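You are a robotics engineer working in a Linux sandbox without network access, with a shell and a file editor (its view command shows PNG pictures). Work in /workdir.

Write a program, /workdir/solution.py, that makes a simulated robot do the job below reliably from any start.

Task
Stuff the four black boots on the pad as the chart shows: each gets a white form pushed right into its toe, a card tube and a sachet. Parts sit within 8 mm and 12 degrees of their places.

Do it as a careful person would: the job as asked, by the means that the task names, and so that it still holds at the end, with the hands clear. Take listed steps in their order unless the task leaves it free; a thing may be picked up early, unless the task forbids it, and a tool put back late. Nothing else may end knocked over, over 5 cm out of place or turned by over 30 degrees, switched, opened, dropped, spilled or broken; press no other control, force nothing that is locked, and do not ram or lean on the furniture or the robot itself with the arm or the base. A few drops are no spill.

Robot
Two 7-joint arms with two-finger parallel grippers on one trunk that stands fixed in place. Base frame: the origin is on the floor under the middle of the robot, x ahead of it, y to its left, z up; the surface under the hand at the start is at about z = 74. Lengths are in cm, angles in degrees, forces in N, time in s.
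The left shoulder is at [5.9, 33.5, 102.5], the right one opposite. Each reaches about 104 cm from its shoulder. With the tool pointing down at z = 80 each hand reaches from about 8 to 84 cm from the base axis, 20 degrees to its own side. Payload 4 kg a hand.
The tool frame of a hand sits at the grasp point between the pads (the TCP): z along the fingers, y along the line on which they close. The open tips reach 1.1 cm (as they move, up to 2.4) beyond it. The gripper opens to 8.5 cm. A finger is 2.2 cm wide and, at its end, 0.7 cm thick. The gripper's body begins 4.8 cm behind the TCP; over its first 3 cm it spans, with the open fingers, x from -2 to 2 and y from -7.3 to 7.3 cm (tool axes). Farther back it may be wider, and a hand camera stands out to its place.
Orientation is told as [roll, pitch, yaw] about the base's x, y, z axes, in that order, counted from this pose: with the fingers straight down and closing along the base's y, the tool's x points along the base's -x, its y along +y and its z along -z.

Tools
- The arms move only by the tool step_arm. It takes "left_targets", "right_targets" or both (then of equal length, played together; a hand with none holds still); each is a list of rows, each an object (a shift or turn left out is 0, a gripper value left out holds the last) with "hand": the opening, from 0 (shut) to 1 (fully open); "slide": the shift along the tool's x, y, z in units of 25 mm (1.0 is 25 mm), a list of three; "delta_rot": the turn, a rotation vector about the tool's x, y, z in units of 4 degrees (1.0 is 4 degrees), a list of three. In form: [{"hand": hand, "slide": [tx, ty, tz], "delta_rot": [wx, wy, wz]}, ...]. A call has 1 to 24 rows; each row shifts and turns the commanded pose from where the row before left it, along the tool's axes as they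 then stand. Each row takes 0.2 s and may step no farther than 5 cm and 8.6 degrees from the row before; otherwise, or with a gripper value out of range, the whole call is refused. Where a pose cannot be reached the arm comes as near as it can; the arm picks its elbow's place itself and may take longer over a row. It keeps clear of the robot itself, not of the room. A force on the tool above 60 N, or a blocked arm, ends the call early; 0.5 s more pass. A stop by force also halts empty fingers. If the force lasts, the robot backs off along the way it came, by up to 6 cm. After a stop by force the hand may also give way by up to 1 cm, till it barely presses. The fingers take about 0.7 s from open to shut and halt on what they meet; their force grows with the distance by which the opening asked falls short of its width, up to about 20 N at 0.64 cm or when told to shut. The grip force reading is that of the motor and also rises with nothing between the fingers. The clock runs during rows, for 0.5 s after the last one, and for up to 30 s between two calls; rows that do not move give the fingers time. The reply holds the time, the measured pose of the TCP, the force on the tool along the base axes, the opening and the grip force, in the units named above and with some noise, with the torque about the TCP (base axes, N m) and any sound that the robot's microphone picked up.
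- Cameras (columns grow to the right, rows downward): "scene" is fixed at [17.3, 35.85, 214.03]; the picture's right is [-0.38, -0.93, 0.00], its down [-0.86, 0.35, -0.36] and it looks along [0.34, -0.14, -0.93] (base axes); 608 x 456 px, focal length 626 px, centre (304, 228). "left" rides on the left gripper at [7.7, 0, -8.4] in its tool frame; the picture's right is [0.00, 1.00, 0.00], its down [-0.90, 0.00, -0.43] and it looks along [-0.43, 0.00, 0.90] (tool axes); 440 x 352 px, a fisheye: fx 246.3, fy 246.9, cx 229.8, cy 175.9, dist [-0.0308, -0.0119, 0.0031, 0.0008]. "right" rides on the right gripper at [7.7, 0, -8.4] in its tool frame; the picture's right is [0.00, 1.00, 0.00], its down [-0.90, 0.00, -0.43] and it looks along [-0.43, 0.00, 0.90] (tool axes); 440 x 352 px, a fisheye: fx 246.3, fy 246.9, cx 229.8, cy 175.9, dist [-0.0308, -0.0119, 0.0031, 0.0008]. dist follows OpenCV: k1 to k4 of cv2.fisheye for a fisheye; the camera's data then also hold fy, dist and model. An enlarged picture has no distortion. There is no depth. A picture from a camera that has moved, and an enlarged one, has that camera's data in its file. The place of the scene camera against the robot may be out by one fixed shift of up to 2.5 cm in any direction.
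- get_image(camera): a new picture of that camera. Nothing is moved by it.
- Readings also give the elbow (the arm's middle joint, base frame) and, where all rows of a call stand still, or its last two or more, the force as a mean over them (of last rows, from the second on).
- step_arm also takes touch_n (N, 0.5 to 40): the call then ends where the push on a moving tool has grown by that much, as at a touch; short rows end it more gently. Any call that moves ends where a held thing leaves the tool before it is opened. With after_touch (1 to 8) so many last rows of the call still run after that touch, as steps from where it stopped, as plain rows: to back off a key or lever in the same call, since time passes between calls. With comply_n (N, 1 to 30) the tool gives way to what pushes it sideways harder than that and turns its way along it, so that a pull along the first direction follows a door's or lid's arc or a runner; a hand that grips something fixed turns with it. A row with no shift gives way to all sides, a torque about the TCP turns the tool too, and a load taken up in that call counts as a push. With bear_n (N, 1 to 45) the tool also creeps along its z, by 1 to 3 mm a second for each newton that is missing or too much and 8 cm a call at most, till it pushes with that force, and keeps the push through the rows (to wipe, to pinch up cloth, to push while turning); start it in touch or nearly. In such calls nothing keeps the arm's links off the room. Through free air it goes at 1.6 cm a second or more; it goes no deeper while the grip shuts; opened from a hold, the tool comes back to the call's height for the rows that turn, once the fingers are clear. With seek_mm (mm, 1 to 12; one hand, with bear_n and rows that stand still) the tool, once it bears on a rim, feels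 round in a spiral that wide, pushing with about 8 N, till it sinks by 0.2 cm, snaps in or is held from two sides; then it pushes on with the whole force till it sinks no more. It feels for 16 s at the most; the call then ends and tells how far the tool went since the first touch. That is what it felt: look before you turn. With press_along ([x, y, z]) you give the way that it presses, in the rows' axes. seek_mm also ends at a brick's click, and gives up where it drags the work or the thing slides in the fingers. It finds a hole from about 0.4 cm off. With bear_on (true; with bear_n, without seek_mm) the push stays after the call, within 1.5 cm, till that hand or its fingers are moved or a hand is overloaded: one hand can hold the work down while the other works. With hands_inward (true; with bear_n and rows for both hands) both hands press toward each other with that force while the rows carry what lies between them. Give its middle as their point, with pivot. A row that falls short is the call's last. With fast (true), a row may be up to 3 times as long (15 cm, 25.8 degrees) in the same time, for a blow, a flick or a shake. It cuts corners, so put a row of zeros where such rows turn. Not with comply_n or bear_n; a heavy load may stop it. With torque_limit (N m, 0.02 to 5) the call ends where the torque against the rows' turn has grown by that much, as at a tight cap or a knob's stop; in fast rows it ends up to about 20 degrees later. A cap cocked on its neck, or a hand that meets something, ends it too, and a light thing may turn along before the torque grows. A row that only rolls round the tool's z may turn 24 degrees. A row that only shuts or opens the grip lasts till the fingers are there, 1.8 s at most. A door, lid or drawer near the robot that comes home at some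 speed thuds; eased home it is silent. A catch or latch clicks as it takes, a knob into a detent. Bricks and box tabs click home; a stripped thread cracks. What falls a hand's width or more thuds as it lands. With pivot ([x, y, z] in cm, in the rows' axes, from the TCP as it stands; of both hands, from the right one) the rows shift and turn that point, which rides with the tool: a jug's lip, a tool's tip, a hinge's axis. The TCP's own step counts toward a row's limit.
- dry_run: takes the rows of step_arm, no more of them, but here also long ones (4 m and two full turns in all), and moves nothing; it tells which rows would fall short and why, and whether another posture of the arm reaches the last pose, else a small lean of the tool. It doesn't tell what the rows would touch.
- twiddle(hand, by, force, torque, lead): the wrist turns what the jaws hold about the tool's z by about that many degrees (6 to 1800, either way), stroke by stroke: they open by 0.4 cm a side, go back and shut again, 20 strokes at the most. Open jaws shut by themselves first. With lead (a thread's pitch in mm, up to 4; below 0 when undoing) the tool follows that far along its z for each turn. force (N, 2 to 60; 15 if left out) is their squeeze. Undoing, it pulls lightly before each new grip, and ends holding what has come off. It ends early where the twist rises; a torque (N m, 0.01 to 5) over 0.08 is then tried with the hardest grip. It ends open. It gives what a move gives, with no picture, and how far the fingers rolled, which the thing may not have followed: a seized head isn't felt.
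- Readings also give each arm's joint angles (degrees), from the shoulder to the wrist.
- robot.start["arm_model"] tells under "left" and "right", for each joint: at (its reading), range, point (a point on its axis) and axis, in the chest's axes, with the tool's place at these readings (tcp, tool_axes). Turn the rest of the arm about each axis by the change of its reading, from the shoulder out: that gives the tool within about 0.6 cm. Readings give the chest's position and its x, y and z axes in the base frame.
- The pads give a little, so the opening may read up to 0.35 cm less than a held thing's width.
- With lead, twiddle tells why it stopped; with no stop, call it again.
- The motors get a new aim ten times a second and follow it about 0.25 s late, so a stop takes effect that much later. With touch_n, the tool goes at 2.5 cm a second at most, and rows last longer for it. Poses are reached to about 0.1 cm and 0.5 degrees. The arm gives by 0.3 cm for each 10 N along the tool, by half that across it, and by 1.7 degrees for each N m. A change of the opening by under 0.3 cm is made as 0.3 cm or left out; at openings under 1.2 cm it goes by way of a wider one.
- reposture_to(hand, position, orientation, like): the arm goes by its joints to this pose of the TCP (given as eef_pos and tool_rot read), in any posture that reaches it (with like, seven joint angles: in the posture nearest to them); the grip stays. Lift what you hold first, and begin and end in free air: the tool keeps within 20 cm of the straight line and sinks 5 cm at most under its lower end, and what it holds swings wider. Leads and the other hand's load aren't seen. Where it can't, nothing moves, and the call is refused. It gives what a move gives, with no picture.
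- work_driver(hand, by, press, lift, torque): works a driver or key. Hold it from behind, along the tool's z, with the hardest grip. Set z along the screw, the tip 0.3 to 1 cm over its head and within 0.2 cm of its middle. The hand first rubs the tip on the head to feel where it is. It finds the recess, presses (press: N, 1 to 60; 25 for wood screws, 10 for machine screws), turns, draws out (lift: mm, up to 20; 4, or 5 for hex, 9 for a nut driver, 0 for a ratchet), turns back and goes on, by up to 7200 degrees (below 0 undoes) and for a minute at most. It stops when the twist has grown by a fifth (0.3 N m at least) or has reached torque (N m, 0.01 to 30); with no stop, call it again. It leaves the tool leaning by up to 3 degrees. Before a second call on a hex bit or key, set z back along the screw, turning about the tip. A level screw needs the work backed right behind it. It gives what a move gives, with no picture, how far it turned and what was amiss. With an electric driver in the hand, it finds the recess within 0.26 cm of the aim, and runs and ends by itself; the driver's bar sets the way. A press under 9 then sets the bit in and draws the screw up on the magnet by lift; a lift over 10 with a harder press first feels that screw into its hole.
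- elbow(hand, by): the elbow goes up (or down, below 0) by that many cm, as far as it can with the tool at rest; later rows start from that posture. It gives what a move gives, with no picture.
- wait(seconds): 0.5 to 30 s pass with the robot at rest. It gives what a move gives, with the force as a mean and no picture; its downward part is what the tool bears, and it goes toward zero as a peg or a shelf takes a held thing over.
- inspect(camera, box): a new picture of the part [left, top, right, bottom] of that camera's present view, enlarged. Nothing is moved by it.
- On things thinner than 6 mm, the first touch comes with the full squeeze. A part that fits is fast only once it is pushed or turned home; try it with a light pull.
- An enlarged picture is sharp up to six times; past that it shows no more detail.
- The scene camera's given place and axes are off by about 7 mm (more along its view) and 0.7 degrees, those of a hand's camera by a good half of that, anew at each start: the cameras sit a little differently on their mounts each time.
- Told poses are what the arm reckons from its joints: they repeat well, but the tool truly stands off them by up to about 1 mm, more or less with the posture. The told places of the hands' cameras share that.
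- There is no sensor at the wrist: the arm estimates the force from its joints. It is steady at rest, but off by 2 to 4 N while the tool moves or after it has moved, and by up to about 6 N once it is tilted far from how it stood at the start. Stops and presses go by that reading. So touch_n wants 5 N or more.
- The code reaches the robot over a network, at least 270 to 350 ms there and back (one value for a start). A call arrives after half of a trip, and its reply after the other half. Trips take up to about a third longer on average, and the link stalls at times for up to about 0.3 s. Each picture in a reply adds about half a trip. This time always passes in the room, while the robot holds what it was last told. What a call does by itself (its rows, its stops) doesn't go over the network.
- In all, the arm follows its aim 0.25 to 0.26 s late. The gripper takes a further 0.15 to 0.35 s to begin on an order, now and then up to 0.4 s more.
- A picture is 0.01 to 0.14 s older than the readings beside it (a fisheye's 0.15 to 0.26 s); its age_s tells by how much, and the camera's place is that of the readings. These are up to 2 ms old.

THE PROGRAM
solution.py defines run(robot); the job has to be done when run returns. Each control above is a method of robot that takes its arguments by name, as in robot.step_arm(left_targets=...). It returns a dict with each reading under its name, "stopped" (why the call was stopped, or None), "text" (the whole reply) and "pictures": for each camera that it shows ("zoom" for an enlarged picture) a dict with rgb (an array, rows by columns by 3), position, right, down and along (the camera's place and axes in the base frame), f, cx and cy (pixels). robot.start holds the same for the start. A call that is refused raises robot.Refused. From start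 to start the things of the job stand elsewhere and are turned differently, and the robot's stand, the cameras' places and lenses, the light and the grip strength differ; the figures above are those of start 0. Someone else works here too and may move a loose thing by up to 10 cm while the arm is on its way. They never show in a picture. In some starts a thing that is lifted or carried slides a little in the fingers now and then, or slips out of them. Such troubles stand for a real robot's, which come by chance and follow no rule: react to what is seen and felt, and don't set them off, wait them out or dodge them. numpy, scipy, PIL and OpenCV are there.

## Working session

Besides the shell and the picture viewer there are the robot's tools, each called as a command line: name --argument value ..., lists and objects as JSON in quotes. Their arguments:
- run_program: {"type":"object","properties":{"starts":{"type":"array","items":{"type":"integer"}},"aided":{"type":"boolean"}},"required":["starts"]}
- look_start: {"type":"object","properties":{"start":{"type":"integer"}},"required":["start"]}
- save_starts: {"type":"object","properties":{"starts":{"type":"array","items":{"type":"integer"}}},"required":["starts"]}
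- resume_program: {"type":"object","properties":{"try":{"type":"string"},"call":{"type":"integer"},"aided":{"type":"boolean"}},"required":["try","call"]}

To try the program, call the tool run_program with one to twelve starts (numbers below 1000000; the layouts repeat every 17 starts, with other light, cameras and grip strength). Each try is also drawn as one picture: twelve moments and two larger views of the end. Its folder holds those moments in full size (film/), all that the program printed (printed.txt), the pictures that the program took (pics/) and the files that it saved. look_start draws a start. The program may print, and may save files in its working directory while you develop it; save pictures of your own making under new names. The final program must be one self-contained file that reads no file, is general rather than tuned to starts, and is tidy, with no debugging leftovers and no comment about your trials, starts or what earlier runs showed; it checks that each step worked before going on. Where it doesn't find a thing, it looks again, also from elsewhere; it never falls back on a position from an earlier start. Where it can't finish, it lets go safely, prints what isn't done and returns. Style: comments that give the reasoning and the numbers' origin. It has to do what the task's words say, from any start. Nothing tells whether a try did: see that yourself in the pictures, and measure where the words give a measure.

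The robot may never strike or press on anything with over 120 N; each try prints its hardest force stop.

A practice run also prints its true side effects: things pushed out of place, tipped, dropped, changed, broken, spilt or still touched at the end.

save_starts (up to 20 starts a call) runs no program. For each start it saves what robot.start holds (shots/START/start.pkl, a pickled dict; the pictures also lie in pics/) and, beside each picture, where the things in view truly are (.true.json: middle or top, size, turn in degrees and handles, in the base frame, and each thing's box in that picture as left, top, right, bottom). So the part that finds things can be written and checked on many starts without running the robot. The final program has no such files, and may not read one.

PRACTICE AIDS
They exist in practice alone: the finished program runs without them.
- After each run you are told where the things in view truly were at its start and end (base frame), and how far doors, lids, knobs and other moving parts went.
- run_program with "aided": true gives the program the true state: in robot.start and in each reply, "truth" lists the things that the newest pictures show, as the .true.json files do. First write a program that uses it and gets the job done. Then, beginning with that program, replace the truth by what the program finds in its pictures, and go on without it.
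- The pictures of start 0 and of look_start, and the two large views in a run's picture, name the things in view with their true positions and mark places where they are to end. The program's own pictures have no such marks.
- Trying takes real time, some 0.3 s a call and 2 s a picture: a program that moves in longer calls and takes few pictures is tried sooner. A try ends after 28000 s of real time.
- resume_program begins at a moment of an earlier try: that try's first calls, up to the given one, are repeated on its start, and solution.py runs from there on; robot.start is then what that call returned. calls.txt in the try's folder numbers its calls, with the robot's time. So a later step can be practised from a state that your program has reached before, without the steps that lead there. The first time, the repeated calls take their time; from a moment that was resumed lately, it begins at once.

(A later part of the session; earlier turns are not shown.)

```bash
cd /workdir && cat src/d_view.py && cat aided.py && cat rec.py ds.py vis.py solution.py
```

```text
# ---------------------------------------------------------------- pictures

CAMERA = shift(7.7, 0, -8.4) @ spin(-25.56 * Y) @ spin(90 * Z)  # the hand camera in the tool frame, as told


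class View:
    """A hand camera's picture. The mount is the correction to the camera's told place."""

    def __init__(self, picture, gap, mount=np.eye(4)):
        self.rgb, self.gap = picture["rgb"], gap
        axes = np.c_[picture["right"], picture["down"], picture["along"]]
        self.told = pose(Rotation.from_matrix(axes).as_matrix(), picture["position"])
        self.focal = np.array([picture["f"], picture.get("fy", picture["f"])])
        self.centre = np.array([picture["cx"], picture["cy"]])
        self.lens = np.r_[picture["dist"][::-1], 1]
        # The square root evens out the grain and the contrast between black leather and white pulp.
        self.tone = gaussian_filter(16 * np.sqrt(self.rgb.astype(np.float32) + 2), (0.7, 0.7, 0))
        self.remount(mount)

    def remount(self, mount):
        self.camera = self.told @ mount
        self.free = self.unhidden()

    @property
    def eye(self):
        return self.camera[:3, 3]

    def project(self, points):
        p = (points - self.eye) @ self.camera[:3, :3]
        r = np.hypot(p[..., 0], p[..., 1]) + 1e-9
        angle = np.minimum(np.arctan2(r, p[..., 2]), 1.4)
        return self.centre + self.focal * p[..., :2] * (angle * np.polyval(self.lens, angle ** 2) / r)[..., None]

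    def rays(self, pixels):
        """Unit rays in the camera's own axes."""
        q = (pixels - self.centre) / self.focal
        r = angle = norm(q)[..., None] + 1e-9
        for _ in range(8):
            angle = r / np.polyval(self.lens, angle ** 2)
        return np.concatenate([np.sin(angle) * q / r, np.cos(angle)], -1)

    def unhidden(self):
        """The pixels that show the room: not the hand, the picture's border or the fisheye's black corners."""
        mask = np.zeros(self.rgb.shape[:2], np.uint8)
        cv2.circle(mask, tuple(self.centre.astype(int).tolist()), 238, 1, -1)
        mask[:2] = mask[-2:] = mask[:, :2] = mask[:, -2:] = 0
        g, r = self.gap / 2, tip_reach(self.gap)
        pieces = [[(1.1, g, r), (1.1, g + 0.7, r), (1.1, g + 1.35, r - 1.1), (1.1, g, r - 3.8), (1.1, g + 1.35, r - 3.8)],
                  [(1.4, g, r - 3.7), (1.4, g + 2, r - 3.7), (1.4, g + 3.3, r - 4.6), (1.95, 0.3, -6.5),
                   (1.95, g + 0.1, r - 4.2), (1.4, 6.5 + 0.22 * g, -6.3), (2.0, 5, -8)],
                  [(2.1, 0, -4.7), (2.1, 2.5, -4.7), (2.1, 4, -8), (2.1, 0, -8)]]
        for piece, side in itertools.product(pieces, (-1, 1)):
            corners = np.vstack([np.multiply(piece, (front, side, 1)) for front in (-1, 1)])
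            pixels = self.project(put(self.told @ inv(CAMERA), corners))
            cv2.fillConvexPoly(mask, cv2.convexHull(pixels.round().astype(np.int32)), 0)
        return cv2.erode(mask, np.ones((5, 5), np.uint8)) > 0

    def shows(self, pixels):
        u, v = np.moveaxis(pixels.round().astype(int), -1, 0)
        return self.free[v.clip(0, self.free.shape[0] - 1), u.clip(0, self.free.shape[1] - 1)]

    def sample(self, pixels):
        q = pixels.astype(np.float32).reshape(len(pixels), -1, 2)
        return cv2.remap(self.tone, q, None, cv2.INTER_LINEAR, borderMode=cv2.BORDER_REPLICATE).reshape(
            *pixels.shape[:-1], 3)


# An outline is an array of edge elements, each three vectors: a point, the edge's direction there,
# and a direction toward its darker side (zero where either side may be the darker).

def outline(points, darker=0.0):
    points = np.asarray(points, float)
    return np.stack([points, unit(np.gradient(points, axis=0)), np.broadcast_to(darker, points.shape)], 1)


def segment(a, b, darker=0.0, n=6):
    return outline(np.linspace(a, b, n + 2)[1:-1], darker)


def carried(M, edges):
    out = edges @ M[:3, :3].T
    out[:, 0] += M[:3, 3]
    return out


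def profiles(view, edges, reach):
    """The picture's contrast across each visible edge element, every half pixel out to the reach."""
    at = view.project(edges[:, 0])
    along = unit(view.project(edges[:, 0] + 0.05 * edges[:, 1]) - at)
    across = along[:, ::-1] * (1, -1)
    sign = np.sign(dot(view.project(edges[:, 0] + 0.05 * edges[:, 2]) - at, across).round(4))
    offsets = np.arange(-reach - 1, reach + 1.1, 0.5)
    pixels = at[:, None] + offsets[:, None] * across[:, None]
    tone = sum(view.sample(pixels + k * along[:, None]) for k in (-1.5, 0, 1.5)) / 3
    step = tone[:, :-4] - tone[:, 4:]
    contrast = np.where(sign[:, None] == 0, norm(step) / np.sqrt(3), sign[:, None] * step.mean(-1))
    return at, across, offsets[2:-2], contrast * view.shows(pixels[:, 2:-2]), view.shows(at)


def find_edges(view, edges, reach):
    """For each element the nearest clear edge in the picture: its normal, its pixel and a weight (0: none)."""
    at, across, offsets, contrast, shown = profiles(view, edges, reach)
    before, peak, after = contrast[:, :-2], contrast[:, 1:-1], contrast[:, 2:]
    weight = np.where((peak >= before) & (peak > after) & (peak > 1.5), peak / (peak + 6), 0)  # the grain is about 1.5
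    best = (weight * np.exp(-0.7 * (offsets[1:-1] / reach) ** 2)).argmax(1)
    before, peak, after, weight = (a[np.arange(len(best)), best] for a in (before, peak, after, weight))
    offset = offsets[best + 1] + 0.25 * np.clip((after - before) / (2 * peak - before - after + 1e-6), -1, 1)
    return across, at + offset[:, None] * across, weight * shown


def fit(shape, views, guess, spread, reaches=(6, 3, 2), pivot=None):
    """Move a shape's outline onto the edges in the views. Gives its pose and the share of the outline that matches.

    shape(eye) is the outline that an eye sees, both in the thing's frame. spread says how far the thing may be
    from the guess, in cm along and degrees about the pivot's axes (0: not at all).
    """
    pivot = guess if pivot is None else pivot
    spread, rest = np.array(spread, float), inv(pivot) @ guess
    free = spread > 0

    def placed(x):
        full = np.zeros(6)
        full[free] = x * spread[free]
        return pivot @ shift(*full[:3]) @ spin(full[3:]) @ rest

    x = np.zeros(free.sum())
    for reach in reaches:
        M, seen = placed(x), []
        for view in views:
            edges = shape(put(inv(M), view.eye))
            if len(edges):
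                seen.append((view, edges[:, 0], *find_edges(view, carried(M, edges), reach)))

        def misses(x):
            M = placed(x)
            return np.concatenate([weight * dot(view.project(put(M, points)) - pixels, across)
                                   for view, points, across, pixels, weight in seen] + [0.4 * x])

        x = least_squares(misses, x, loss="cauchy", f_scale=reach / 6, diff_step=1e-3, max_nfev=12).x
    return placed(x), match(shape, views, placed(x))


def match(shape, views, M):
    """How well the pictures bear out the shape at this pose, from 0 to 1."""
    scores = []
    for view in views:
        edges = shape(put(inv(M), view.eye))
        if len(edges):
            edges = carried(M, edges)
            across, pixels, weight = find_edges(view, edges, 2.5)
            at = view.project(edges[:, 0])
            scores += list((np.minimum(2 * weight, 1) * np.exp(-dot(at - pixels, across) ** 2 / 2))[view.shows(at)])
    return sum(scores) / max(len(scores), 25)


def pad_edges(gap):
    """The edges of the finger pads (2.2 by 0.7 by 3.75 cm) as their own camera sees them, in the tool frame."""
    inner, outer, tip = gap / 2, gap / 2 + 0.7, tip_reach(gap) + PADFIX[0]
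    root = tip - 3.75 + PADFIX[1]
    edges = np.vstack([segment((1.1, inner + PADFIX[2], tip - 0.3), (1.1, inner + PADFIX[2], root), -X, 10),
                       segment((1.1, outer + PADFIX[3], tip - 1.2), (1.1, outer + PADFIX[3], root), Y),
                       segment((-1.1, inner + PADFIX[4], tip - 0.3), (-1.1, inner + PADFIX[4], root), X, 10),
                       segment((1, inner + PADFIX[4], tip), (-1, inner + PADFIX[4], tip), -Z),
                       segment((1.1, inner, tip), (1.1, outer, tip), 0.0, 4),
                       segment((1.1, inner, root), (1.1, outer, root), -Z, 4)])
    return np.vstack([edges, edges * (1, -1, 1)])


PADFIX = np.zeros(5)


def matched_rays(views):
    """Rows of two views' numbers and their rays to a feature that both show."""
    sift = cv2.SIFT_create(contrastThreshold=0.02, enable_precise_upscale=True)
    found, pairs = [], []
    for view in views:
        grey = cv2.cvtColor(view.rgb, cv2.COLOR_RGB2GRAY)
        grey = cv2.resize(grey, None, fx=2, fy=2, interpolation=cv2.INTER_CUBIC)
        keys, looks = sift.detectAndCompute(grey, view.free.astype(np.uint8).repeat(2, 0).repeat(2, 1))
        found.append((view.rays(np.array([k.pt for k in keys]).reshape(-1, 2) / 2 - 0.25), looks))
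    for i, j in itertools.combinations(range(len(views)), 2):
        if norm(views[i].eye - views[j].eye) > 3 and min(len(found[i][0]), len(found[j][0])) > 2:
            for a, b in cv2.BFMatcher().knnMatch(found[i][1], found[j][1], k=2):
                if a.distance < 0.7 * b.distance:
                    pairs.append([i, j, *found[i][0][a.queryIdx], *found[j][0][a.trainIdx]])
    return np.array(pairs).reshape(-1, 8)


def calibrate(views, use_pads=True):
    """The camera's true seat on its mount, from views with the hand open.

    Rays to a far feature must meet, which settles the camera's turn; the finger pads must show where they are,
    which settles its place.
    """
    pairs, told = matched_rays(views), np.array([view.told for view in views])
    mount = lambda x: shift(*x[:3]) @ spin(x[3:])

    def ray_misses(x, pairs):
        A, B = ((told @ mount(x))[pairs[:, k].astype(int)] for k in (0, 1))
        a, b = dot(A[:, :3, :3], pairs[:, None, 2:5]), dot(B[:, :3, :3], pairs[:, None, 5:])
        across_a, across_b = (np.cross(B[:, :3, 3] - A[:, :3, 3], ray) for ray in (a, b))
        return views[0].focal[0] * dot(across_a, b) / np.hypot(norm(across_a), norm(across_b))  # pixels

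    hand = copy.copy(views[0])  # in the mean of all views only the fingers stay sharp
    hand.tone, hand.free = np.mean([view.tone for view in views], 0), np.ones_like(hand.free)
    pads = carried(hand.told @ inv(CAMERA), pad_edges(hand.gap))
    x = np.zeros(6)
    for limit, reach in ((6, 0), (2, 0), (1.5, 6), (1.5, 3), (1, 2)):  # pixels
        good = pairs[abs(ray_misses(x, pairs)) < limit]
        hand.camera = hand.told @ mount(x)
        across, pixels, weight = find_edges(hand, pads, max(reach, 2))

        def misses(x):
            hand.camera = hand.told @ mount(x)
            on_pads = (reach > 0) * use_pads * weight * dot(hand.project(pads[:, 0]) - pixels, across)
            # The rays' errors go together (the arm's own), so their number must not outvote the pads.
            return np.r_[ray_misses(x, good) * min(1, 10 / np.sqrt(len(good) + 1)), on_pads, 0.2 * x / 0.4]

        x = least_squares(misses, x, loss="soft_l1", f_scale=0.3).x
    calibrate.dbg = hand, pads, misses(x)[len(good):-6], weight
    return mount(x)
from final import *
from geo import FORM
FORM_PTS=FORM[::5,::4].reshape(-1,3)
TUBE_PTS=np.array([(2.8*cos(a),2.8*sin(a),z) for a in range(0,360,45) for z in (0,8,16)])
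SACHET_PTS=np.array(list(itertools.product((-2,2),(-.4,.4),(-5.2,0))))
CAM=pose(Rotation.from_matrix(np.array([[0,1,0],[-0.902,0,-0.4315],[-0.4315,0,0.902]]).T).as_matrix(),(7.7,0,-8.4))
BOOT_COLS=np.array([(-6.6,3.9,90.9),(-9.3,3.3,91.3),(-3.9,3.3,91.3),(-13,.8,94.1),(-11.5,1.5,91.4),(1,4.7,85),(6,5,82),(9,4.5,81)])
FORM_COLS=np.array([(-6,2.2,83.5),(-3.5,3.4,80.5),(1,3.2,78.6),(5,3,77.6)])
def cols(M,table): return np.c_[put(M,table[:,:1]*X)[:,:2],table[:,1:]]
class Job:
    def __init__(s,robot):
        s.r=robot; s.L,s.R=Arm(robot,'left'),Arm(robot,'right'); s.T={}
    def look(s,arm,tag):
        s.r.tag=tag; r=s.r.get_image(camera=arm.side); s.cur=r['truth']
        for t in r['truth']:
            k=[k for k,v in s.T.items() if v['name']==t['name']]
            if any(norm(np.subtract(s.T[i]['centre'],t['centre']))<0.35 for i in k): continue
        return r['truth']
    def all(s,name):
        """full truth by the scene camera"""
        s.r.tag='truth'; r=s.r.get_image(camera='scene'); return [t for t in r['truth'] if name in t['name']]
    def get(s,name,p):
        c=[t for t in s.cur if name in t['name']]
        return min(c,key=lambda t:norm(np.subtract(t['centre'],p))) if c else None
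    def columns(s,but=None):
        C=[cols(B,BOOT_COLS) for B in s.boots]+[cols(F,FORM_COLS) for F in s.forms if F is not but]
        C+=[[(*T[:2,3],2.8,T[2,3]+16)] for T in s.tubes+s.placed if T is not but]+[[(*S[:2,3],2.0,79.7)] for S in s.sachets if S is not but]
        C+=[[(*put(s.pad,(24+d,y,0))[:2],3,80+d/np.tan(np.radians(30))) for y in range(-20,21,5) for d in (0,4,8,12)]]
        return np.vstack(C)
    def view(s,arm,target,dist,tilts=(25.5,35,45,15),az0=None,gap=OPEN):
        target=np.array(target,float)
        if az0 is None: az0=np.degrees(np.arctan2(*(target-arm.shoulder)[1::-1]))
        for more in (0,4,8):
          for tilt in tilts:
            for daz in (0,30,-30,60,-60,90,-90):
                M=pointing(az0+daz,tilt); C=M@CAM; M=shift(*(target-(dist+more)*C[:3,2]-C[:3,3]))@M
                if arm.reaches(M) and clearance([M],hand_points(gap),s.columns())>2.5:
                    arm.travel(M,gap=gap); return
        raise Trouble('no view')
    def survey(s,arm):
        k=1 if arm is s.L else -1; y0=22 if k>0 else -8
        for i,(x,y,z,az,tilt) in enumerate([(48,10,112,-60,15),(44,16,114,0,35),(48,26,112,60,20),(58,14,108,-120,5),(46,-4,110,20,40),(52,0,110,100,10)]):
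            M=shift(x,y0+k*y,z)@pointing(k*az,tilt)
            arm.travel(arm.within_reach(M),gap=OPEN); s.look(arm,f'survey{arm.side}{i}')
    def park(s,arm):
        k=1 if arm is s.L else -1
        arm.travel(shift(36,k*58,112)@pointing(k*40,10),gap=OPEN)
    def say(s,tag,name,p):
        t=s.get(name,p); b=s.get('black boot',p)
        print(f'  {tag} [{s.r.n}]',t and (np.round(np.subtract(t['centre'],p),2).tolist(),t['yaw'],t['tilt']),'boot',b and (b['centre'],b['yaw'],b['tilt']))
        return t
    def do_form(s,B):
        arm=s.L; best=None
        for F in s.forms:
            for pref,g in enumerate([(18,30,2,1),(20,35,2,1),(15,25,2,1),(20,40,2,1),(18,30,2,-1),(20,35,2,-1)]):
                G=tongue_pinch(*g); M=F@G
                sl=arm.slack([M,M@shift(z=-10),shift(z=11)@M]+[form_in(B,*w)@G for w in [(-7.2,97,63),(-6.8,93,65),(-4.5,82,26)]]).min()
                cl=clearance([M@shift(z=-d) for d in (0,3,6,10)]+[shift(z=4)@M],hand_points(2.6),s.columns(F))
                sc=min(sl,4)-0.7*pref+10*min(cl-1.5,0)
                if best is None or sc>best[0]: best=(sc,F,G,g,sl,cl)
        sc,F,G,g,sl,cl=best; print('form',F[:2,3],round(heading(F)),g,'slack',round(sl,1),'clear',round(cl,1))
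        s.forms=[f for f in s.forms if f is not F]
        for _ in range(3):
            arm.travel(F@G@shift(z=-10),gap=2.6,then=[F@G,shift(z=10)@F@G]); s.look(arm,'form_pre')
            t=s.say('pre','form',put(F,(0,0,4.9))); F1=flat(*t['centre'][:2],74,t['yaw']); moved=norm(F1[:3,3]-F[:3,3]); F=F1
            if moved>1: print('MOVED',moved); continue
            arm.move(F@G@shift(z=-3.5),step=2); s.look(arm,'form_near'); t=s.say('near','form',put(F,(0,0,4.9)))
            F1=flat(*t['centre'][:2],74,t['yaw']); moved=norm(F1[:3,3]-F[:3,3]); F=F1
            if moved>1: print('MOVED late',moved); continue
            break
        arm.move(F@G,step=1.2); arm.grip(0); print('  gap',arm.gap)
        held=inv(G); load=put(held,FORM_PTS); mid=lambda:put(arm.pose@held,(0,0,4.9))
        arm.move(shift(z=6)@arm.aim,step=2); s.look(arm,'form_lift'); s.say('lift','form',mid())
        ins=[(-7.2,97,63),(-6.8,93,65),(-6.8,88.8,65),(-6.7,86.9,56),(-6.2,85.0,44),(-5.3,83.0,32),(-4.5,82.0,26)]
        ok=arm.travel(arm.within_reach(form_in(B,-8,104,58)@G),load,then=[form_in(B,*w)@G for w in ins])
        s.look(arm,'form_over'); t=s.say('over','form',mid()); print('  gap',arm.gap,ok)
        if arm.gap<0.15: print('LOST'); return False
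        held=inv(arm.pose)@shift(*(t['centre']-mid()))@arm.pose@held; G=inv(held)
        arm.move(form_in(B,*ins[0])@G,step=1.5); s.look(arm,'form_mouth'); s.say('mouth','form',mid())
        arm.move(*[form_in(B,*w)@G for w in ins[1:3]],step=0.5,angle=3,touch_n=8); s.look(arm,'form_down'); s.say('down','form',mid())
        arm.move(*[form_in(B,*w)@G for w in ins[3:]],step=0.5,angle=3,touch_n=8); s.look(arm,'form_low'); s.say(f'low {arm.force}','form',mid())
        arm.grip(1.6); arm.move(arm.aim@shift(z=-3),shift(z=3)@arm.aim@shift(z=-6),step=0.8)
        s.view(arm,put(B,(-7,0,89)),21,gap=OPEN); s.look(arm,'form_in'); t=s.say('landed','form',put(B,(0,0,82)))
        x=put(inv(B),t['centre'])[0]-7.25; z=t['centre'][2]+5.55
        def at(x,z,lean,k): return B@shift(x,0,z)@spin(-lean*Y)@spin(k*90*Z)@DOWN@shift(z=-2.4)
        x0=max(x-1.5,-10.5); l0=max(-17,5.3*(x0+6.3))
        way=[(x0+.3,95,l0*0.6),(x0,91,l0),(x0,z-0.9,l0)]+[(a,np.interp(a,[-10.5,-6.5,-4.9],[86.8,85.5,85.3]),min(9,5.3*(a+6.2))) for a in np.linspace(x0+0.8,-4.9,5)]
        k=max((1,-1),key=lambda k:arm.slack([at(*w,k) for w in way]).min()); print('  push slack',k,arm.slack([at(*w,k) for w in way]).round())
        arm.travel(at(*way[0],k),gap=0,then=[at(*w,k) for w in way[1:]])
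        arm.move(*[at(*w,k) for w in way[1:3]],step=0.6,touch_n=7); s.look(arm,'push_down'); s.say('push0','form',put(B,(0,0,82)))
        arm.move(*[at(*w,k) for w in way[3:]],step=0.4,angle=3); s.look(arm,'push_end'); s.say(f'push1 {arm.force}','form',put(B,(3.85,0,81.4)))
        arm.move(at(-5.4,85.8,5,k),at(-6,95,3,k),step=1)
        s.view(arm,put(B,(-7,0,89)),21,gap=OPEN); s.look(arm,'form_done'); s.say('done','form',put(B,(3.85,0,81.4)))
    def do_tube(s,B,left_over):
        def grasp(T,az,tilt):
            M=pointing(az,tilt); return shift(*put(T,(0,0,15.3)))@M@shift(z=-0.85)
        goal=B@shift(-8.1,0,77.95); C=s.columns(); H=hand_points(8.0); H2=hand_points(6.8); best=None
        for arm in (s.L,s.R):
            for tilt in (20,10,30,40,0,50,58):
                def options(T,H,up,C):
                    out=[]
                    for az in range(-150,151,15):
                        M=grasp(T,az,tilt); sl=arm.slack([M,shift(z=up)@M]).min()
                        if sl>-3: out.append((min(sl,8)+10*min(clearance([M],H,C)-1.0,0)-abs(az)/200,az,sl))
                    return max(out) if out else (-99,0,0)
                pl=options(goal,H2,15,C)
                if pl[0]<-3: continue
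                for T in s.tubes:
                    pk=options(T,H,8,s.columns(T))
                    sc=min(pl[0],pk[0])-abs(tilt-20)/15+T[1,3]/20-T[0,3]/60+(3 if (arm is s.L)==(left_over>2) else 0)
                    if best is None or sc>best[0]: best=(sc,arm,tilt,T,pk,pl)
        sc,arm,tilt,T,pk,pl=best; print('tube',T[:2,3],arm.side,tilt,np.round(pk,1),np.round(pl,1))
        s.use(arm); s.tubes=[t for t in s.tubes if t is not T]
        for _ in range(3):
            M=grasp(T,pk[1],tilt); arm.travel(shift(z=5)@M,gap=8.0,then=[M]); s.look(arm,'tube_pre'); t=s.say('pre','tube',put(T,(0,0,8)))
            T1=shift(*t['centre'][:2],74); moved=norm(T1[:3,3]-T[:3,3]); T=T1
            if moved<1: break
            print('MOVED',moved)
        M=grasp(T,pk[1],tilt); arm.move(M,step=1.5); arm.grip(5.1); print('  gap',arm.gap,s.r.last[arm.side+'_finger_force'])
        held=inv(M)@T; mid=lambda:put(arm.pose@held,(0,0,8))
        arm.move(shift(z=4)@M,step=2); s.look(arm,'tube_lift'); s.say('lift','tube',mid())
        P=grasp(goal,pl[1],tilt); ok=arm.travel(shift(z=15)@P,put(held,TUBE_PTS),then=[P]); s.look(arm,'tube_over'); t=s.say('over','tube',mid()); print('  gap',arm.gap,ok)
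        if arm.gap<5.2 and norm(t['centre']-mid())>3: print('LOST'); return False
        P=shift(*(mid()-t['centre']))@P
        arm.move(shift(z=15)@P,shift(z=2)@P,step=1.5); s.look(arm,'tube_down'); s.say('down','tube',mid())
        arm.move(P,step=0.3,touch_n=6); s.say(f'set {arm.force}','tube',mid())
        arm.grip(6.8); arm.move(shift(z=4)@arm.aim,step=1.2); s.look(arm,'tube_done'); s.say('done','tube',put(goal,(0,0,7.9)))
        s.placed.append(B@shift(-8.1,0,77.85))
    def use(s,arm):
        if arm is not s.active: s.park(s.active); s.active=arm
    def do_sachet(s,T):
        best=None; H=hand_points(3.0)
        for arm in (s.L,s.R):
            for tilt in (0,15,30,45):
                def grasp(S): return S@shift(z=-0.9)@pointing(0,tilt)@shift(z=-1.4)
                pl=[]
                for az in range(-180,180,20):
                    M=grasp(shift(*put(T,(0,0,18.7)))@spin(az*Z)); sl=arm.slack([M,shift(z=5)@M]).min()
                    if sl>-3: pl.append((min(sl,8)+10*min(clearance([M],H,s.columns(T))-1.5,0)-abs(az)/200,az,sl))
                if not pl: continue
                pl=max(pl)
                for S in s.sachets:
                    for flip in (0,180):
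                        M=grasp(S@spin(flip*Z)); sl=arm.slack([M,shift(z=8)@M]).min(); cl=clearance([M,shift(z=6)@M],H,s.columns(S))
                        sc=min(pl[0],min(sl,8)+10*min(cl-0.1,0))-tilt/15+(2 if arm is s.active else 0)
                        if best is None or sc>best[0]: best=(sc,arm,tilt,S,flip,pl,sl,cl)
        sc,arm,tilt,S,flip,pl,sl,cl=best; print('sachet',S[:2,3],arm.side,tilt,flip,np.round(pl,1),round(sl,1),round(cl,1))
        def grasp(S): return S@shift(z=-0.9)@pointing(0,tilt)@shift(z=-1.4)
        s.use(arm); s.sachets=[t for t in s.sachets if t is not S]; S=S@spin(flip*Z)
        M=grasp(S); arm.travel(shift(z=6)@M,gap=3.0,then=[M]); s.look(arm,'sachet_pre'); t=s.say('pre','sachet',put(S,(0,0,-2.6)))
        arm.move(M,step=1.5); arm.grip(0); print('  gap',arm.gap,s.r.last[arm.side+'_finger_force'])
        held=inv(M)@S; mid=lambda:put(arm.pose@held,(0,0,-2.6))
        arm.move(shift(z=6)@M,step=1.5); s.look(arm,'sachet_lift'); s.say('lift','sachet',mid())
        P=grasp(shift(*put(T,(0,0,18.7)))@spin(pl[1]*Z)); ok=arm.travel(shift(z=4.5)@P,put(held,SACHET_PTS),then=[P]); s.look(arm,'sachet_over'); s.say('over','sachet',mid()); print('  gap',arm.gap,ok)
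        arm.move(P,step=0.6); s.look(arm,'sachet_down'); arm.grip(2.2); arm.move(shift(z=4)@P,step=2)
        s.view(arm,put(T,(0,0,16)),17,tilts=(25.5,)); s.look(arm,'sachet_done'); s.say('done','sachet',put(T,(0,0,2.6)))
    def run(s):
        T={}
        s.boots=[];s.forms=[];s.tubes=[];s.placed=[];s.sachets=[];s.pad=shift(200,0,0)
        s.survey(s.R); s.park(s.R); s.survey(s.L); s.active=s.L
        for e in s.r.log:
            for t in e['truth'] or []: T[t['name'],tuple(t['centre'])]=t
        g=lambda n:[t for t in T.values() if n in t['name']]
        p=g('pad')[0]; s.pad=flat(*p['centre'][:2],0,p['yaw']+90)
        s.boots=[flat(*t['centre'][:2],0,t['yaw']) for t in sorted(g('black boot'),key=lambda t:-t['centre'][1])]
        s.forms=[flat(*t['centre'][:2],74,t['yaw']) for t in g('form')]; s.tubes=[shift(*t['centre'][:2],74) for t in g('tube')]
        s.sachets=[flat(*t['centre'][:2],79.7,t['yaw']) for t in g('sachet')]
        print([len(a) for a in (s.boots,s.forms,s.tubes,s.sachets)])
        P=[S[:3,3] for S in s.sachets]; i=max(range(3),key=lambda i:norm(P[i-1]-P[i-2])); s.sachets.append(pose(s.sachets[0][:3,:3],P[i-1]+P[i-2]-P[i]))
        for i,B in enumerate(s.boots):
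            s.view(s.L,put(B,(-7,0,89)),21); s.look(s.L,'rim')
        for B in s.boots: s.do_form(B)
        for i,B in enumerate(s.boots): s.do_tube(B,4-i)
        for T in s.placed[::-1]: s.do_sachet(T)
        s.park(s.active)
"""dev only: wraps the robot, keeps every picture with its truth and readings"""
import pickle, numpy as np, traceback, time
class Rec:
    def __init__(s,robot):
        s._r=robot; s.start=robot.start; s.Refused=robot.Refused; s.log=[]; s.n=0; s.tag=''; s.last=robot.start; s.truth=robot.start.get('truth'); s.seen={}
    def __getattr__(s,name):
        f=getattr(s._r,name)
        def call(**kw):
            s.n+=1; r=f(**kw)
            if 'left_eef_pos' in r: s.last=r
            if r.get('stopped'): print(f'   [{s.n} {name} stopped: {r["stopped"]}]')
            if name=='dry_run' and 'short' in r['text']: print(f'   [{s.n} dry: {r["text"][:230]}]')
            if 'text' in r:
                extra=[l for l in r['text'].split('\n') if not l.startswith(('t:','left_','right_','chest','left joints','right joints','taken','every row')) and name not in('dry_run',)]
                if extra: print(f'   [{s.n} {name} said: {extra}]')
            e=dict(n=s.n,name=name,tag=s.tag,kw={k:v for k,v in kw.items() if 'targets' not in k},read={k:v for k,v in s.last.items() if k not in('pictures','text','truth','arm_model')},truth=r.get('truth') if r.get('pictures') else None,pics=r.get('pictures'))
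            if e['truth']: s.truth=e['truth']
            s.log.append(e); return r
        return call
    def dump(s): pickle.dump(dict(start=s.start,log=s.log),open('rec.pkl','wb'))
def drive(robot,fn):
    r=Rec(robot); t=time.process_time()
    try: fn(r)
    except Exception: print(traceback.format_exc())
    finally: r.dump(); print('cpu',round(time.process_time()-t,1),'calls',r.n)
import pickle,cv2,numpy as np,glob,sys
def load(run):
    d=glob.glob(f'/workdir/runs/{int(run):03d}_*')[0]; return pickle.load(open(d+'/rec.pkl','rb'))
def pics(R,tag=None,ns=None):
    out=[]
    for e in R['log']:
        if e['pics'] and (tag is None or e['tag'].startswith(tag)) and (ns is None or e['n'] in ns):
            for k,p in e['pics'].items(): out.append(dict(p,n=e['n'],tag=e['tag'],truth=e['truth'],read=e['read'],side=e['kw'].get('camera'),key=k))
    return out
def sheet(ims,labels,out='v/a.png',cols=4,sc=1.0,g=0.7):
    L=[]
    for im,l in zip(ims,labels):
        im=(255*(im/255.)**g).astype(np.uint8)
        if sc!=1: im=cv2.resize(im,None,fx=sc,fy=sc,interpolation=cv2.INTER_CUBIC if sc>1 else cv2.INTER_AREA)
        im=np.ascontiguousarray(im[...,::-1]); cv2.putText(im,l,(3,14),0,0.5,(0,255,255),1); L.append(im)
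    H=max(i.shape[0] for i in L);W=max(i.shape[1] for i in L); M=np.zeros(((len(L)+cols-1)//cols*H,cols*W,3),np.uint8)
    for k,i in enumerate(L): M[k//cols*H:k//cols*H+i.shape[0],k%cols*W:k%cols*W+i.shape[1]]=i
    cv2.imwrite('/workdir/'+out,M)
if __name__=='__main__':
    R=load(sys.argv[1]); a=sys.argv[2]
    if a[0].isdigit():
        ns=set()
        for part in a.split(','):
            lo,_,hi=part.partition('-'); ns|=set(range(int(lo),int(hi or lo)+1))
        P=pics(R,ns=ns)
    else: P=[p for t in a.split(',') for p in pics(R,t)]
    sheet([p['rgb'] for p in P],[f"{p['n']} {p['tag']}" for p in P],cols=int(sys.argv[3]) if len(sys.argv)>3 else 4,sc=float(sys.argv[4]) if len(sys.argv)>4 else 0.9,g=float(sys.argv[5]) if len(sys.argv)>5 else 0.7)
from final import *
import ds
def mk(p,mount=np.eye(4)):
    v=View(p,p['read'][p['side']+'_finger_gap'],mount); v.p=p; return v
def mounts(R):
    out={}
    for side in ('left','right'):
        V=[mk(p) for p in ds.pics(R,'survey'+side)]; out[side]=calibrate(V)
    return out
def truth(p,name,near=None):
    c=[t for t in p['truth'] if name in t['name']]
    return c if near is None else min(c,key=lambda t:norm(np.subtract(t['centre'][:len(near)],near)))
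def draw(v,pts=(),sc=2,g=0.7,col=((255,0,0),(0,255,0),(0,128,255),(255,255,0)),box=None):
    im=(255*(v.rgb/255.)**g).astype(np.uint8); o=np.zeros(2)
    if box is not None:
        x0,y0,x1,y1=[int(a) for a in box]; x0=max(x0,0);y0=max(y0,0); im=im[y0:y1,x0:x1]; o=np.array([x0,y0])
    im=cv2.resize(im,None,fx=sc,fy=sc,interpolation=cv2.INTER_CUBIC)
    for P,c in zip(pts,col):
        if len(P)==0: continue
        for q in (v.project(P) if P.shape[-1]==3 else P).reshape(-1,2): cv2.circle(im,tuple(((q-o+.5)*sc*4-2).round().astype(int).tolist()),4,c,-1,cv2.LINE_AA,2)
    return im
import sys; sys.path.insert(0,'/workdir')
from rec import drive
import aided
def run(robot): drive(robot,lambda r:aided.Job(r).run())
```

View /workdir/start0/pics/000_scene.png

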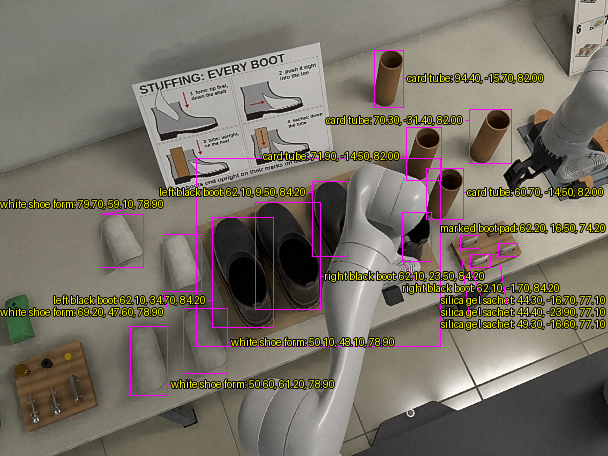

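```bash
cd /workdir && cat geo.py plan4.py lay.py && head -c 6000 runs/012_start0/printed.txt && python ds.py 12 surveyleft,surveyright 4 0.9 0.7
```

```text
import numpy as np,cv2
from scipy.ndimage import distance_transform_edt as edt, map_coordinates
from scipy.interpolate import PchipInterpolator as PI
HEEL=np.array([(-12.9,76),(-12.9,77.85),(-13.2,80),(-12.9,82),(-12.45,85),(-12.3,87),(-12.45,88.5),(-12.85,91.35)])
FRONT=np.array([(12.7,76),(12.7,78),(12.3,79.5),(11.1,80.2),(9.1,80.7),(7.1,81.2),(5.1,81.7),(3.1,82.7),(2.1,83.4),(1.1,84.4),(0.1,85.7),(-0.6,87.3),(-0.9,89),(-0.9,91.35)])
SOLE=np.array([(-14,77.85),(-7.5,77.8),(-5,77.5),(-2,76.95),(1.5,76.4),(5,76.4),(9,76.65),(13,77.05)])
D=0.1; gx=np.arange(-26,16,D); gy=np.arange(0,8,D); gz=np.arange(74,110,D)
def build():
    X,Y,Z=np.meshgrid(gx,gy,gz,indexing='ij',sparse=True)
    a=np.interp(Z,HEEL[:,1],HEEL[:,0]); b=np.interp(Z,FRONT[:,1],FRONT[:,0])
    w=np.interp(Z,[76,79,82,85,88,91.35],[4.4,4.3,3.8,3.55,3.5,3.6])
    n=np.interp(Z,[78,86],[2.6,2.0])
    def ins(m): return (np.abs((X-(a+b)/2)/((b-a)/2+m))**n+(Y/(w+m))**n)<1
    inner=ins(0)&(Z>np.interp(X,SOLE[:,0],SOLE[:,1]))
    solid=(Z<91.35)&~inner
    solid|=(Z>90)&(Z<94.1)&(Y<0.7)&(np.abs(X-(-13.0-(Z-91.35)*0.08))<0.2)
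    s=(edt(~solid)-edt(solid)); return ((s-0.5*np.sign(s))*D).astype(np.float32)
try: SDF=np.load('sdf.npy')
except Exception: SDF=build(); np.save('sdf.npy',SDF)
def sdf(P): return map_coordinates(SDF,[(P[...,0]-gx[0])/D,np.abs(P[...,1])/D,(P[...,2]-gz[0])/D],order=1,mode='nearest')
# form: table attitude, origin under the truth centre
RX=[-7.9,-6.75,-5.75,-4.75,-3.75,-1.75,0.25,2.25,4.25,5.25,6.25,7.05,7.55,7.9]
RH=[9.45,8.2,7.3,6.6,6.05,5.2,4.55,4.15,3.7,3.45,2.95,2.35,1.55,0.8]
def form(nx=26,nt=21):
    h=PI(RX,RH); w=PI([-8,-5,-2.8,1,5,6.5,7.4,7.9],[3.7,3.48,3.42,3.15,2.9,2.7,2.3,1.6])
    cx=PI([0,0.5,1.2,3,5.5,7.5,9.5],[-2.7,-3.6,-4.35,-5.45,-6.55,-7.35,-7.9])
    t=np.linspace(0,np.pi,nt)[None,:]; s=np.sin(np.linspace(0,np.pi/2,nx))[:,None]
    def sec(x):
        n=np.interp(x,[-7,7],[2.15,2.4]); b=np.interp(x,[-2.8,7.9],[0,0.4])
        return w(x)*np.sign(np.cos(t))*np.abs(np.cos(t))**(2/n),b+(h(x)-b)*np.abs(np.sin(t))**(2/n)
    x0=np.full((1,nt),-5.)
    for _ in range(25): x0=0.5*x0+0.5*cx(sec(x0)[1])
    x=x0+(7.9-x0)*s; y,z=sec(x); return np.stack([x,y,z],-1)
FORM=form()
def gripper(gap):
    """outline points (s across in the boot's plane, lateral, depth behind the closed tips)"""
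    g=gap/2; pts=[]
    prof=[(0,0.65,1.1),(0.6,0.65,1.1),(0.7,1.1,0.75),(1.1,1.3,0.75),(3.7,1.3,1.1),(4.5,1.9,1.35),(4.6,2.9,0.8),(4.9,3.25,0.8),(8.5,6.2,1.4),(9.0,6.35,1.4),(9.4,6.1,1.4),(10.9,4.25,1.2),(12.5,3.8,1),(18,3.8,1)]
    for (d0,s0,l0),(d1,s1,l1) in zip(prof,prof[1:]):
        for k in np.linspace(0,1,max(2,int(np.hypot(d1-d0,s1-s0)/0.3))):
            d=d0+k*(d1-d0); s=s0+k*(s1-s0)+g*np.interp(d,[5,9,10],[1,0.25,0]); l=l0+k*(l1-l0)
            for sg in(-1,1): pts+=[(sg*s,l,d),(sg*s,0,d)]
    for d in np.arange(4,11,.5): pts+=[(sg*(1.7+(g if d<6 else 0)),1.95,d) for sg in (-1,1)]
    return np.array(pts)
def place(P,X,Z,phi):
    """tool-frame points (s forward, lateral, d up) with the tips at X,Z, leaning phi toward the heel"""
    c,s=np.cos(np.radians(phi)),np.sin(np.radians(phi)); X=np.asarray(X)[...,None];Z=np.asarray(Z)[...,None]
    x=X+P[:,0]*c-P[:,2]*s; z=Z+P[:,0]*s+P[:,2]*c
    return np.stack([x,np.broadcast_to(P[:,1],x.shape),z],-1)
def held(phi0,depth):
    top=np.array([-7.9,0,9.45]); c,s=np.cos(np.radians(phi0)),np.sin(np.radians(phi0))
    tip=top+depth*np.array([s,0,-c])-0.25*np.array([c,0,s])
    F=FORM[:,:11].reshape(-1,3)-tip
    return np.stack([F[:,0]*c+F[:,2]*s,F[:,1],-F[:,0]*s+F[:,2]*c],1)
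def draw(poses,F,G,name):
    ims=[]
    for X,Z,phi in poses:
        S=14; im=np.full((34*S,40*S,3),255,np.uint8); f=lambda p:np.round(np.stack([(p[...,0]+25)*S,(108-p[...,-1])*S],-1)).astype(np.int32)
        for c in (HEEL,FRONT,SOLE,np.array([(-13,91),(-13.2,94.1)])): cv2.polylines(im,[f(c)],False,(0,0,0),2)
        for P,col in((F,(255,0,0)),(G,(0,140,0))):
            if P is None: continue
            Q=place(P,X,Z,phi); d=sdf(Q)
            for q,e in zip(f(Q),d): cv2.circle(im,tuple(int(v) for v in q),1,col if e>0.1 else (0,0,255),-1)
            cv2.putText(im,f'{d.min():.2f}',(400,40 if P is F else 60),0,.6,col)
        cv2.putText(im,f'{X:.1f} {Z:.1f} {phi:.0f}',(400,20),0,.6,(0,0,0)); ims.append(im)
    while len(ims)%3: ims.append(np.zeros_like(im))
    cv2.imwrite(name,np.vstack([np.hstack(ims[i:i+3]) for i in range(0,len(ims),3)]))
from final import *
import geo
from geo import FORM
# boot SDF shifted forward a little, rim a little higher
def sdf(P):
    Q=P-[0.15,0,0]; Q[...,2]-=np.clip((Q[...,2]-89)/2.3,0,1)*(0.55*((Q[...,0]+6.8)/6)**2-0.2).clip(-.2,.5); return geo.sdf(Q)
F=FORM.reshape(-1,3); Fn=F*(1,0.9,1)
H=hand_points(0.7); H=H[H[:,2]>-13]; H2=hand_points(1.6); H2=H2[H2[:,2]>-13]
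G=tongue_pinch(18,30)
Xs=np.arange(-12,-1,0.2)
for Zc in (104,102,100,98,96,94,93,92,91,90,89):
    s=f'z{Zc}: '
    for th in (54,58,62,66,70):
        d=np.array([sdf(put(form_in(np.eye(4),x,Zc,th),F)).min() for x in Xs]); ok=d>max(min(d.max()-0.1,0.3),-1)
        s+=f' {th}: {Xs[ok].min():5.1f}..{Xs[ok].max():4.1f} ({d.max():.2f})'
    print(s)
for th in (62,56,50,44,38,32,28,24,20,16):
    s=f'th{th}: '; z0=76.3+11.2*sin(th)-0.0
    for dz in (0.2,0.6,1.0,1.5):
        Zc=z0+dz
        d=np.array([sdf(put(form_in(np.eye(4),x,Zc,th),Fn)).min() for x in Xs]); g=np.array([sdf(put(form_in(np.eye(4),x,Zc,th)@G,H2)).min() for x in Xs])
        ok=(d>0.05); ok2=g>0.1
        f=lambda ok:f'{Xs[ok].min():5.1f}..{Xs[ok].max():4.1f}' if ok.any() else '     -     '
        s+=f' z{Zc:.1f} F {f(ok)} G {f(ok2)}|'
    print(s)
import json,numpy as np
def layout(i):
    seen={}
    for c in ['scene','left','right']:
        for t in json.load(open(f'/workdir/shots/{i}/pics/000_{c}.true.json'))['things']: seen[(t['name'],tuple(t['centre']))]=t
    T=list(seen.values()); g=lambda n:[t for t in T if n in t['name']]
    return dict(pad=g('pad')[0],boots=sorted(g('black boot'),key=lambda t:-t['centre'][1]),forms=g('form'),tubes=g('tube'),sachets=g('sachet'))
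[4, 4, 4, 3]
form [50.1 48.1] 3 (18, 30, 2, 1) slack 10.7 clear 5.1
  pre [55] ([0.0, 0.0, 0.0], 3.0, 3) boot ([62.1, 34.7, 84.2], 0.0, 0)
  near [57] ([0.0, 0.0, 0.0], 3.0, 3) boot ([62.1, 34.7, 84.2], 0.0, 0)
  gap 0.68
  lift [61] ([0.06, 0.08, -0.05], 5.0, 4) boot ([62.1, 34.7, 84.2], 0.0, 0)
  over [64] ([-0.11, 0.05, -0.05], 3.0, 55) boot ([62.1, 34.7, 84.2], 0.0, 0)
  gap 0.68 True
  mouth [66] ([-0.24, 0.15, 0.51], 2.0, 64) boot ([62.1, 34.7, 84.2], 0.0, 0)
  down [68] ([0.02, 0.08, 0.37], 4.0, 62) boot ([62.2, 34.7, 84.2], 0.0, 0)
  low [-0.3  1.1  3.9] [70] ([-0.15, 0.05, 0.33], 2.0, 24) boot ([62.2, 34.7, 84.2], 0.0, 0)
  landed [75] ([-2.6, 0.3, 0.4], 2.0, 2) boot ([62.2, 34.7, 84.2], 0.0, 0)
  push slack 1 [32. 29. 35. 32. 41. 50. 51. 45.]
  push0 [79] ([-2.6, 0.3, 0.4], 2.0, 2) boot ([62.2, 34.7, 84.2], 0.0, 0)
  push1 [-1.8 -0.3  0.6] [81] ([-5.05, 0.2, 0.5], 1.0, 5) boot ([62.2, 34.7, 84.2], 0.0, 0)
  done [85] ([-5.05, 0.2, 0.5], 1.0, 5) boot ([62.2, 34.7, 84.2], 0.0, 0)
form [50.6 61.2] -5 (18, 30, 2, 1) slack 7.3 clear 5.9
  pre [88] ([0.0, 0.0, 0.0], -5.0, 3) boot ([62.2, 34.7, 84.2], 0.0, 0)
  near [90] ([0.0, 0.0, 0.0], -5.0, 3) boot ([62.2, 34.7, 84.2], 0.0, 0)
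  gap 0.68
  lift [94] ([0.09, 0.09, -0.07], -3.0, 3) boot ([62.2, 34.7, 84.2], 0.0, 0)
  over [97] ([-0.08, 0.08, -0.29], 4.0, 55) boot ([62.1, 23.5, 84.2], 0.0, 0)
  gap 0.65 True
  mouth [99] ([-0.42, 0.18, 0.05], 5.0, 63) boot ([62.2, 23.5, 84.2], 0.0, 0)
  down [101] ([-0.2, 0.15, -0.01], 7.0, 62) boot ([62.2, 23.5, 84.2], 0.0, 0)
  low [-1.2  0.4  1.3] [103] ([-0.12, 0.22, -0.03], 4.0, 24) boot ([62.2, 23.5, 84.2], 0.0, 0)
  landed [108] ([-1.8, 0.0, 0.0], 3.0, 5) boot ([62.2, 23.5, 84.2], 0.0, 0)
  push slack 1 [31. 28. 35. 31. 40. 49. 52. 47.]
   [111 step_arm stopped: stopped in row 15 (left hand): the force on the tool changed by as much as was asked; the commanded pose now lies on the row's line, as far along as the tool got]
   [111 step_arm said: ["stopped in row 15 (left hand): the force on the tool changed by as much as was asked; the commanded pose now lies on the row's line, as far along as the tool got"]]
  push0 [112] ([-1.7, 0.0, 0.0], 3.0, 5) boot ([62.2, 23.5, 84.2], 0.0, 0)
  push1 [-1.3  0.1  1. ] [114] ([-0.05, -0.1, 0.0], 1.0, 3) boot ([62.2, 23.5, 84.2], 0.0, 0)
  done [118] ([-0.05, -0.1, 0.0], 1.0, 3) boot ([62.2, 23.5, 84.2], 0.0, 0)
form [69.2 47.6] -1 (18, 30, 2, 1) slack 19.5 clear 5.9
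  pre [121] ([0.0, 0.0, 0.0], -1.0, 3) boot ([62.2, 34.7, 84.2], 0.0, 0)
  near [123] ([0.0, 0.0, 0.0], -1.0, 3) boot ([62.2, 34.7, 84.2], 0.0, 0)
  gap 0.68
  lift [127] ([0.03, 0.06, -0.1], 1.0, 4) boot ([62.2, 34.7, 84.2], 0.0, 0)
  over [130] ([-0.11, 0.11, -0.07], 2.0, 55) boot ([62.1, 9.5, 84.2], 0.0, 0)
  gap 0.68 True
  mouth [132] ([-0.37, 0.0, -0.07], 4.0, 63) boot ([62.2, 9.5, 84.2], 0.0, 0)
  down [134] ([-0.14, 0.12, 0.02], 5.0, 62) boot ([62.2, 9.4, 84.3], 0.0, 0)
  low [-0.7  0.8  2. ] [136] ([-0.09, 0.16, -0.1], 3.0, 24) boot ([62.2, 9.4, 84.2], 0.0, 0)
  landed [141] ([-1.5, 0.2, 0.0], 3.0, 5) boot ([62.2, 9.4, 84.2], 0.0, 0)
  push slack 1 [27. 24. 30. 28. 37. 45. 53. 57.]
  push0 [145] ([-1.4, 0.2, 0.0], 3.0, 5) boot ([62.2, 9.4, 84.2], 0.0, 0)
  push1 [-0.3 -1.1  1.2] [147] ([0.05, 0.0, 0.0], 0.0, 3) boot ([62.2, 9.4, 84.2], 0.0, 0)
  done [151] ([0.05, 0.0, 0.0], 0.0, 3) boot ([62.2, 9.4, 84.2], 0.0, 0)
form [79.7 59.1] 7 (18, 30, 2, 1) slack 26.2 clear 5.9
  pre [154] ([0.0, 0.0, 0.0], 7.0, 3) boot ([62.2, 34.7, 84.2], 0.0, 0)
  near [156] ([0.0, 0.0, 0.0], 7.0, 3) boot ([62.2, 34.7, 84.2], 0.0, 0)
  gap 0.68
  lift [160] ([0.13, -0.01, -0.21], 9.0, 3) boot ([62.2, 34.7, 84.2], 0.0, 0)
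  over [164] ([-0.23, 0.1, -0.18], 3.0, 55) boot ([62.2, -1.7, 84.2], 0.0, 0)
  gap 0.68 True
  mouth [166] ([-0.25, 0.11, -0.07], 5.0, 63) boot ([62.2, -1.7, 84.2], 0.0, 0)
  down [168] ([-0.07, 0.16, -0.12], 7.0, 62) boot ([62.2, -1.7, 84.2], 0.0, 0)
  low [-1.1  0.4  1.3] [170] ([0.16, 0.12, -0.14], 3.0, 24) boot ([62.2, -1.7, 84.2], 0.0, 0)
  landed [175] ([-1.8, 0.0, 0.0], 2.0, 5) boot ([62.2, -1.7, 84.2], 0.0, 0)
  push slack 1 [20. 16. 22. 18. 27. 36. 44. 50.]
   [178 step_arm stopped: stopped in row 15 (left hand): the force on the tool changed by as much as was asked; the commanded pose now lies on the row's line, as far along as the tool got]
   [178 step_arm said: ["stopped in row 15 (left hand): the force on the tool changed by as much as was asked; the commanded pose now lies on the row's line, as far along as the tool got"]]
  push0 [179] ([-1.6, 0.0, 0.0], 2.0, 5) boot ([62.2, -1.8, 84.2], 0.0, 0)
  push1 [-0.7  0.3  0.7] [181] ([-0.05, -0.2, 0.0], 1.0, 2) boot ([62.2, -1.8, 84.2], 0.0, 0)
  done [185] ([-0.05, -0.2, 0.0], 1.0, 2) boot ([62.2, -1.8, 84.2], 0.0, 0)
tube [ 60.7 -14.5] left 20 [ 8.   0.  20.1] [ 6.4  0.  29.9]
  pre [188] ([0.0, 0.0, 0.0], 77.0, 0) boot ([62.2, -1.8, 84.2], 0.0, 0)
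  gap 5.41 7.7
  lift [192] ([-0.07, -0.08, -0.17], 77.0, 0) boot ([62.2, -1.8, 84.2], 0.0, 0)
  over [195] ([0.04, -0.04, -0.06], 77.0, 0) boot ([62.2, 34.7, 84.2], 0.0, 0)
  gap 5.41 True
  down [197] ([-0.17, 0.0, 3.07], 75.0, 1) boot ([62.2, 34.7, 84.2], 0.0, 0)
   [198 step_arm stopped: stopped in row 3 (left hand): the force on the tool changed by as much as was asked; the commanded pose now lies on the row's line, as far along as the tool got]
   [198 step_arm said: ["stopped in row 3 (left hand): the force on the tool changed by as much as was asked; the commanded pose now lies on the row's line, as far along as the tool got"]]
  set [0.1 1.1 3.4] [198] ([-0.24, 0.03, 3.05], 75.0, 1) boot ([62.2, 34.7, 84.2], 0.0, 0)
  done [201] ([-0.1, 0.0, 5.65], 75.0, 0) boot ([62.2, 34.7, 84.2], 0.0, 0)
tube [ 71.9 -14.5] left 30 [  7.9 -15.   14.8] [ 5.3  0.  21.4]
  pre [204] ([0.0, 0.0, 0.0], 111.0, 0) boot ([62.2, -1.8, 84.2], 0.0, 0)
  gap 5.47 9.3
  lift [208] ([0.12, -0.07, 0.06], 111.0, 0) boot ([62.2, -1.8, 84.2], 0.0, 0)
  over [211] ([0.11, 0.01, 0.03], 126.0, 1) boot ([62.2, 23
```

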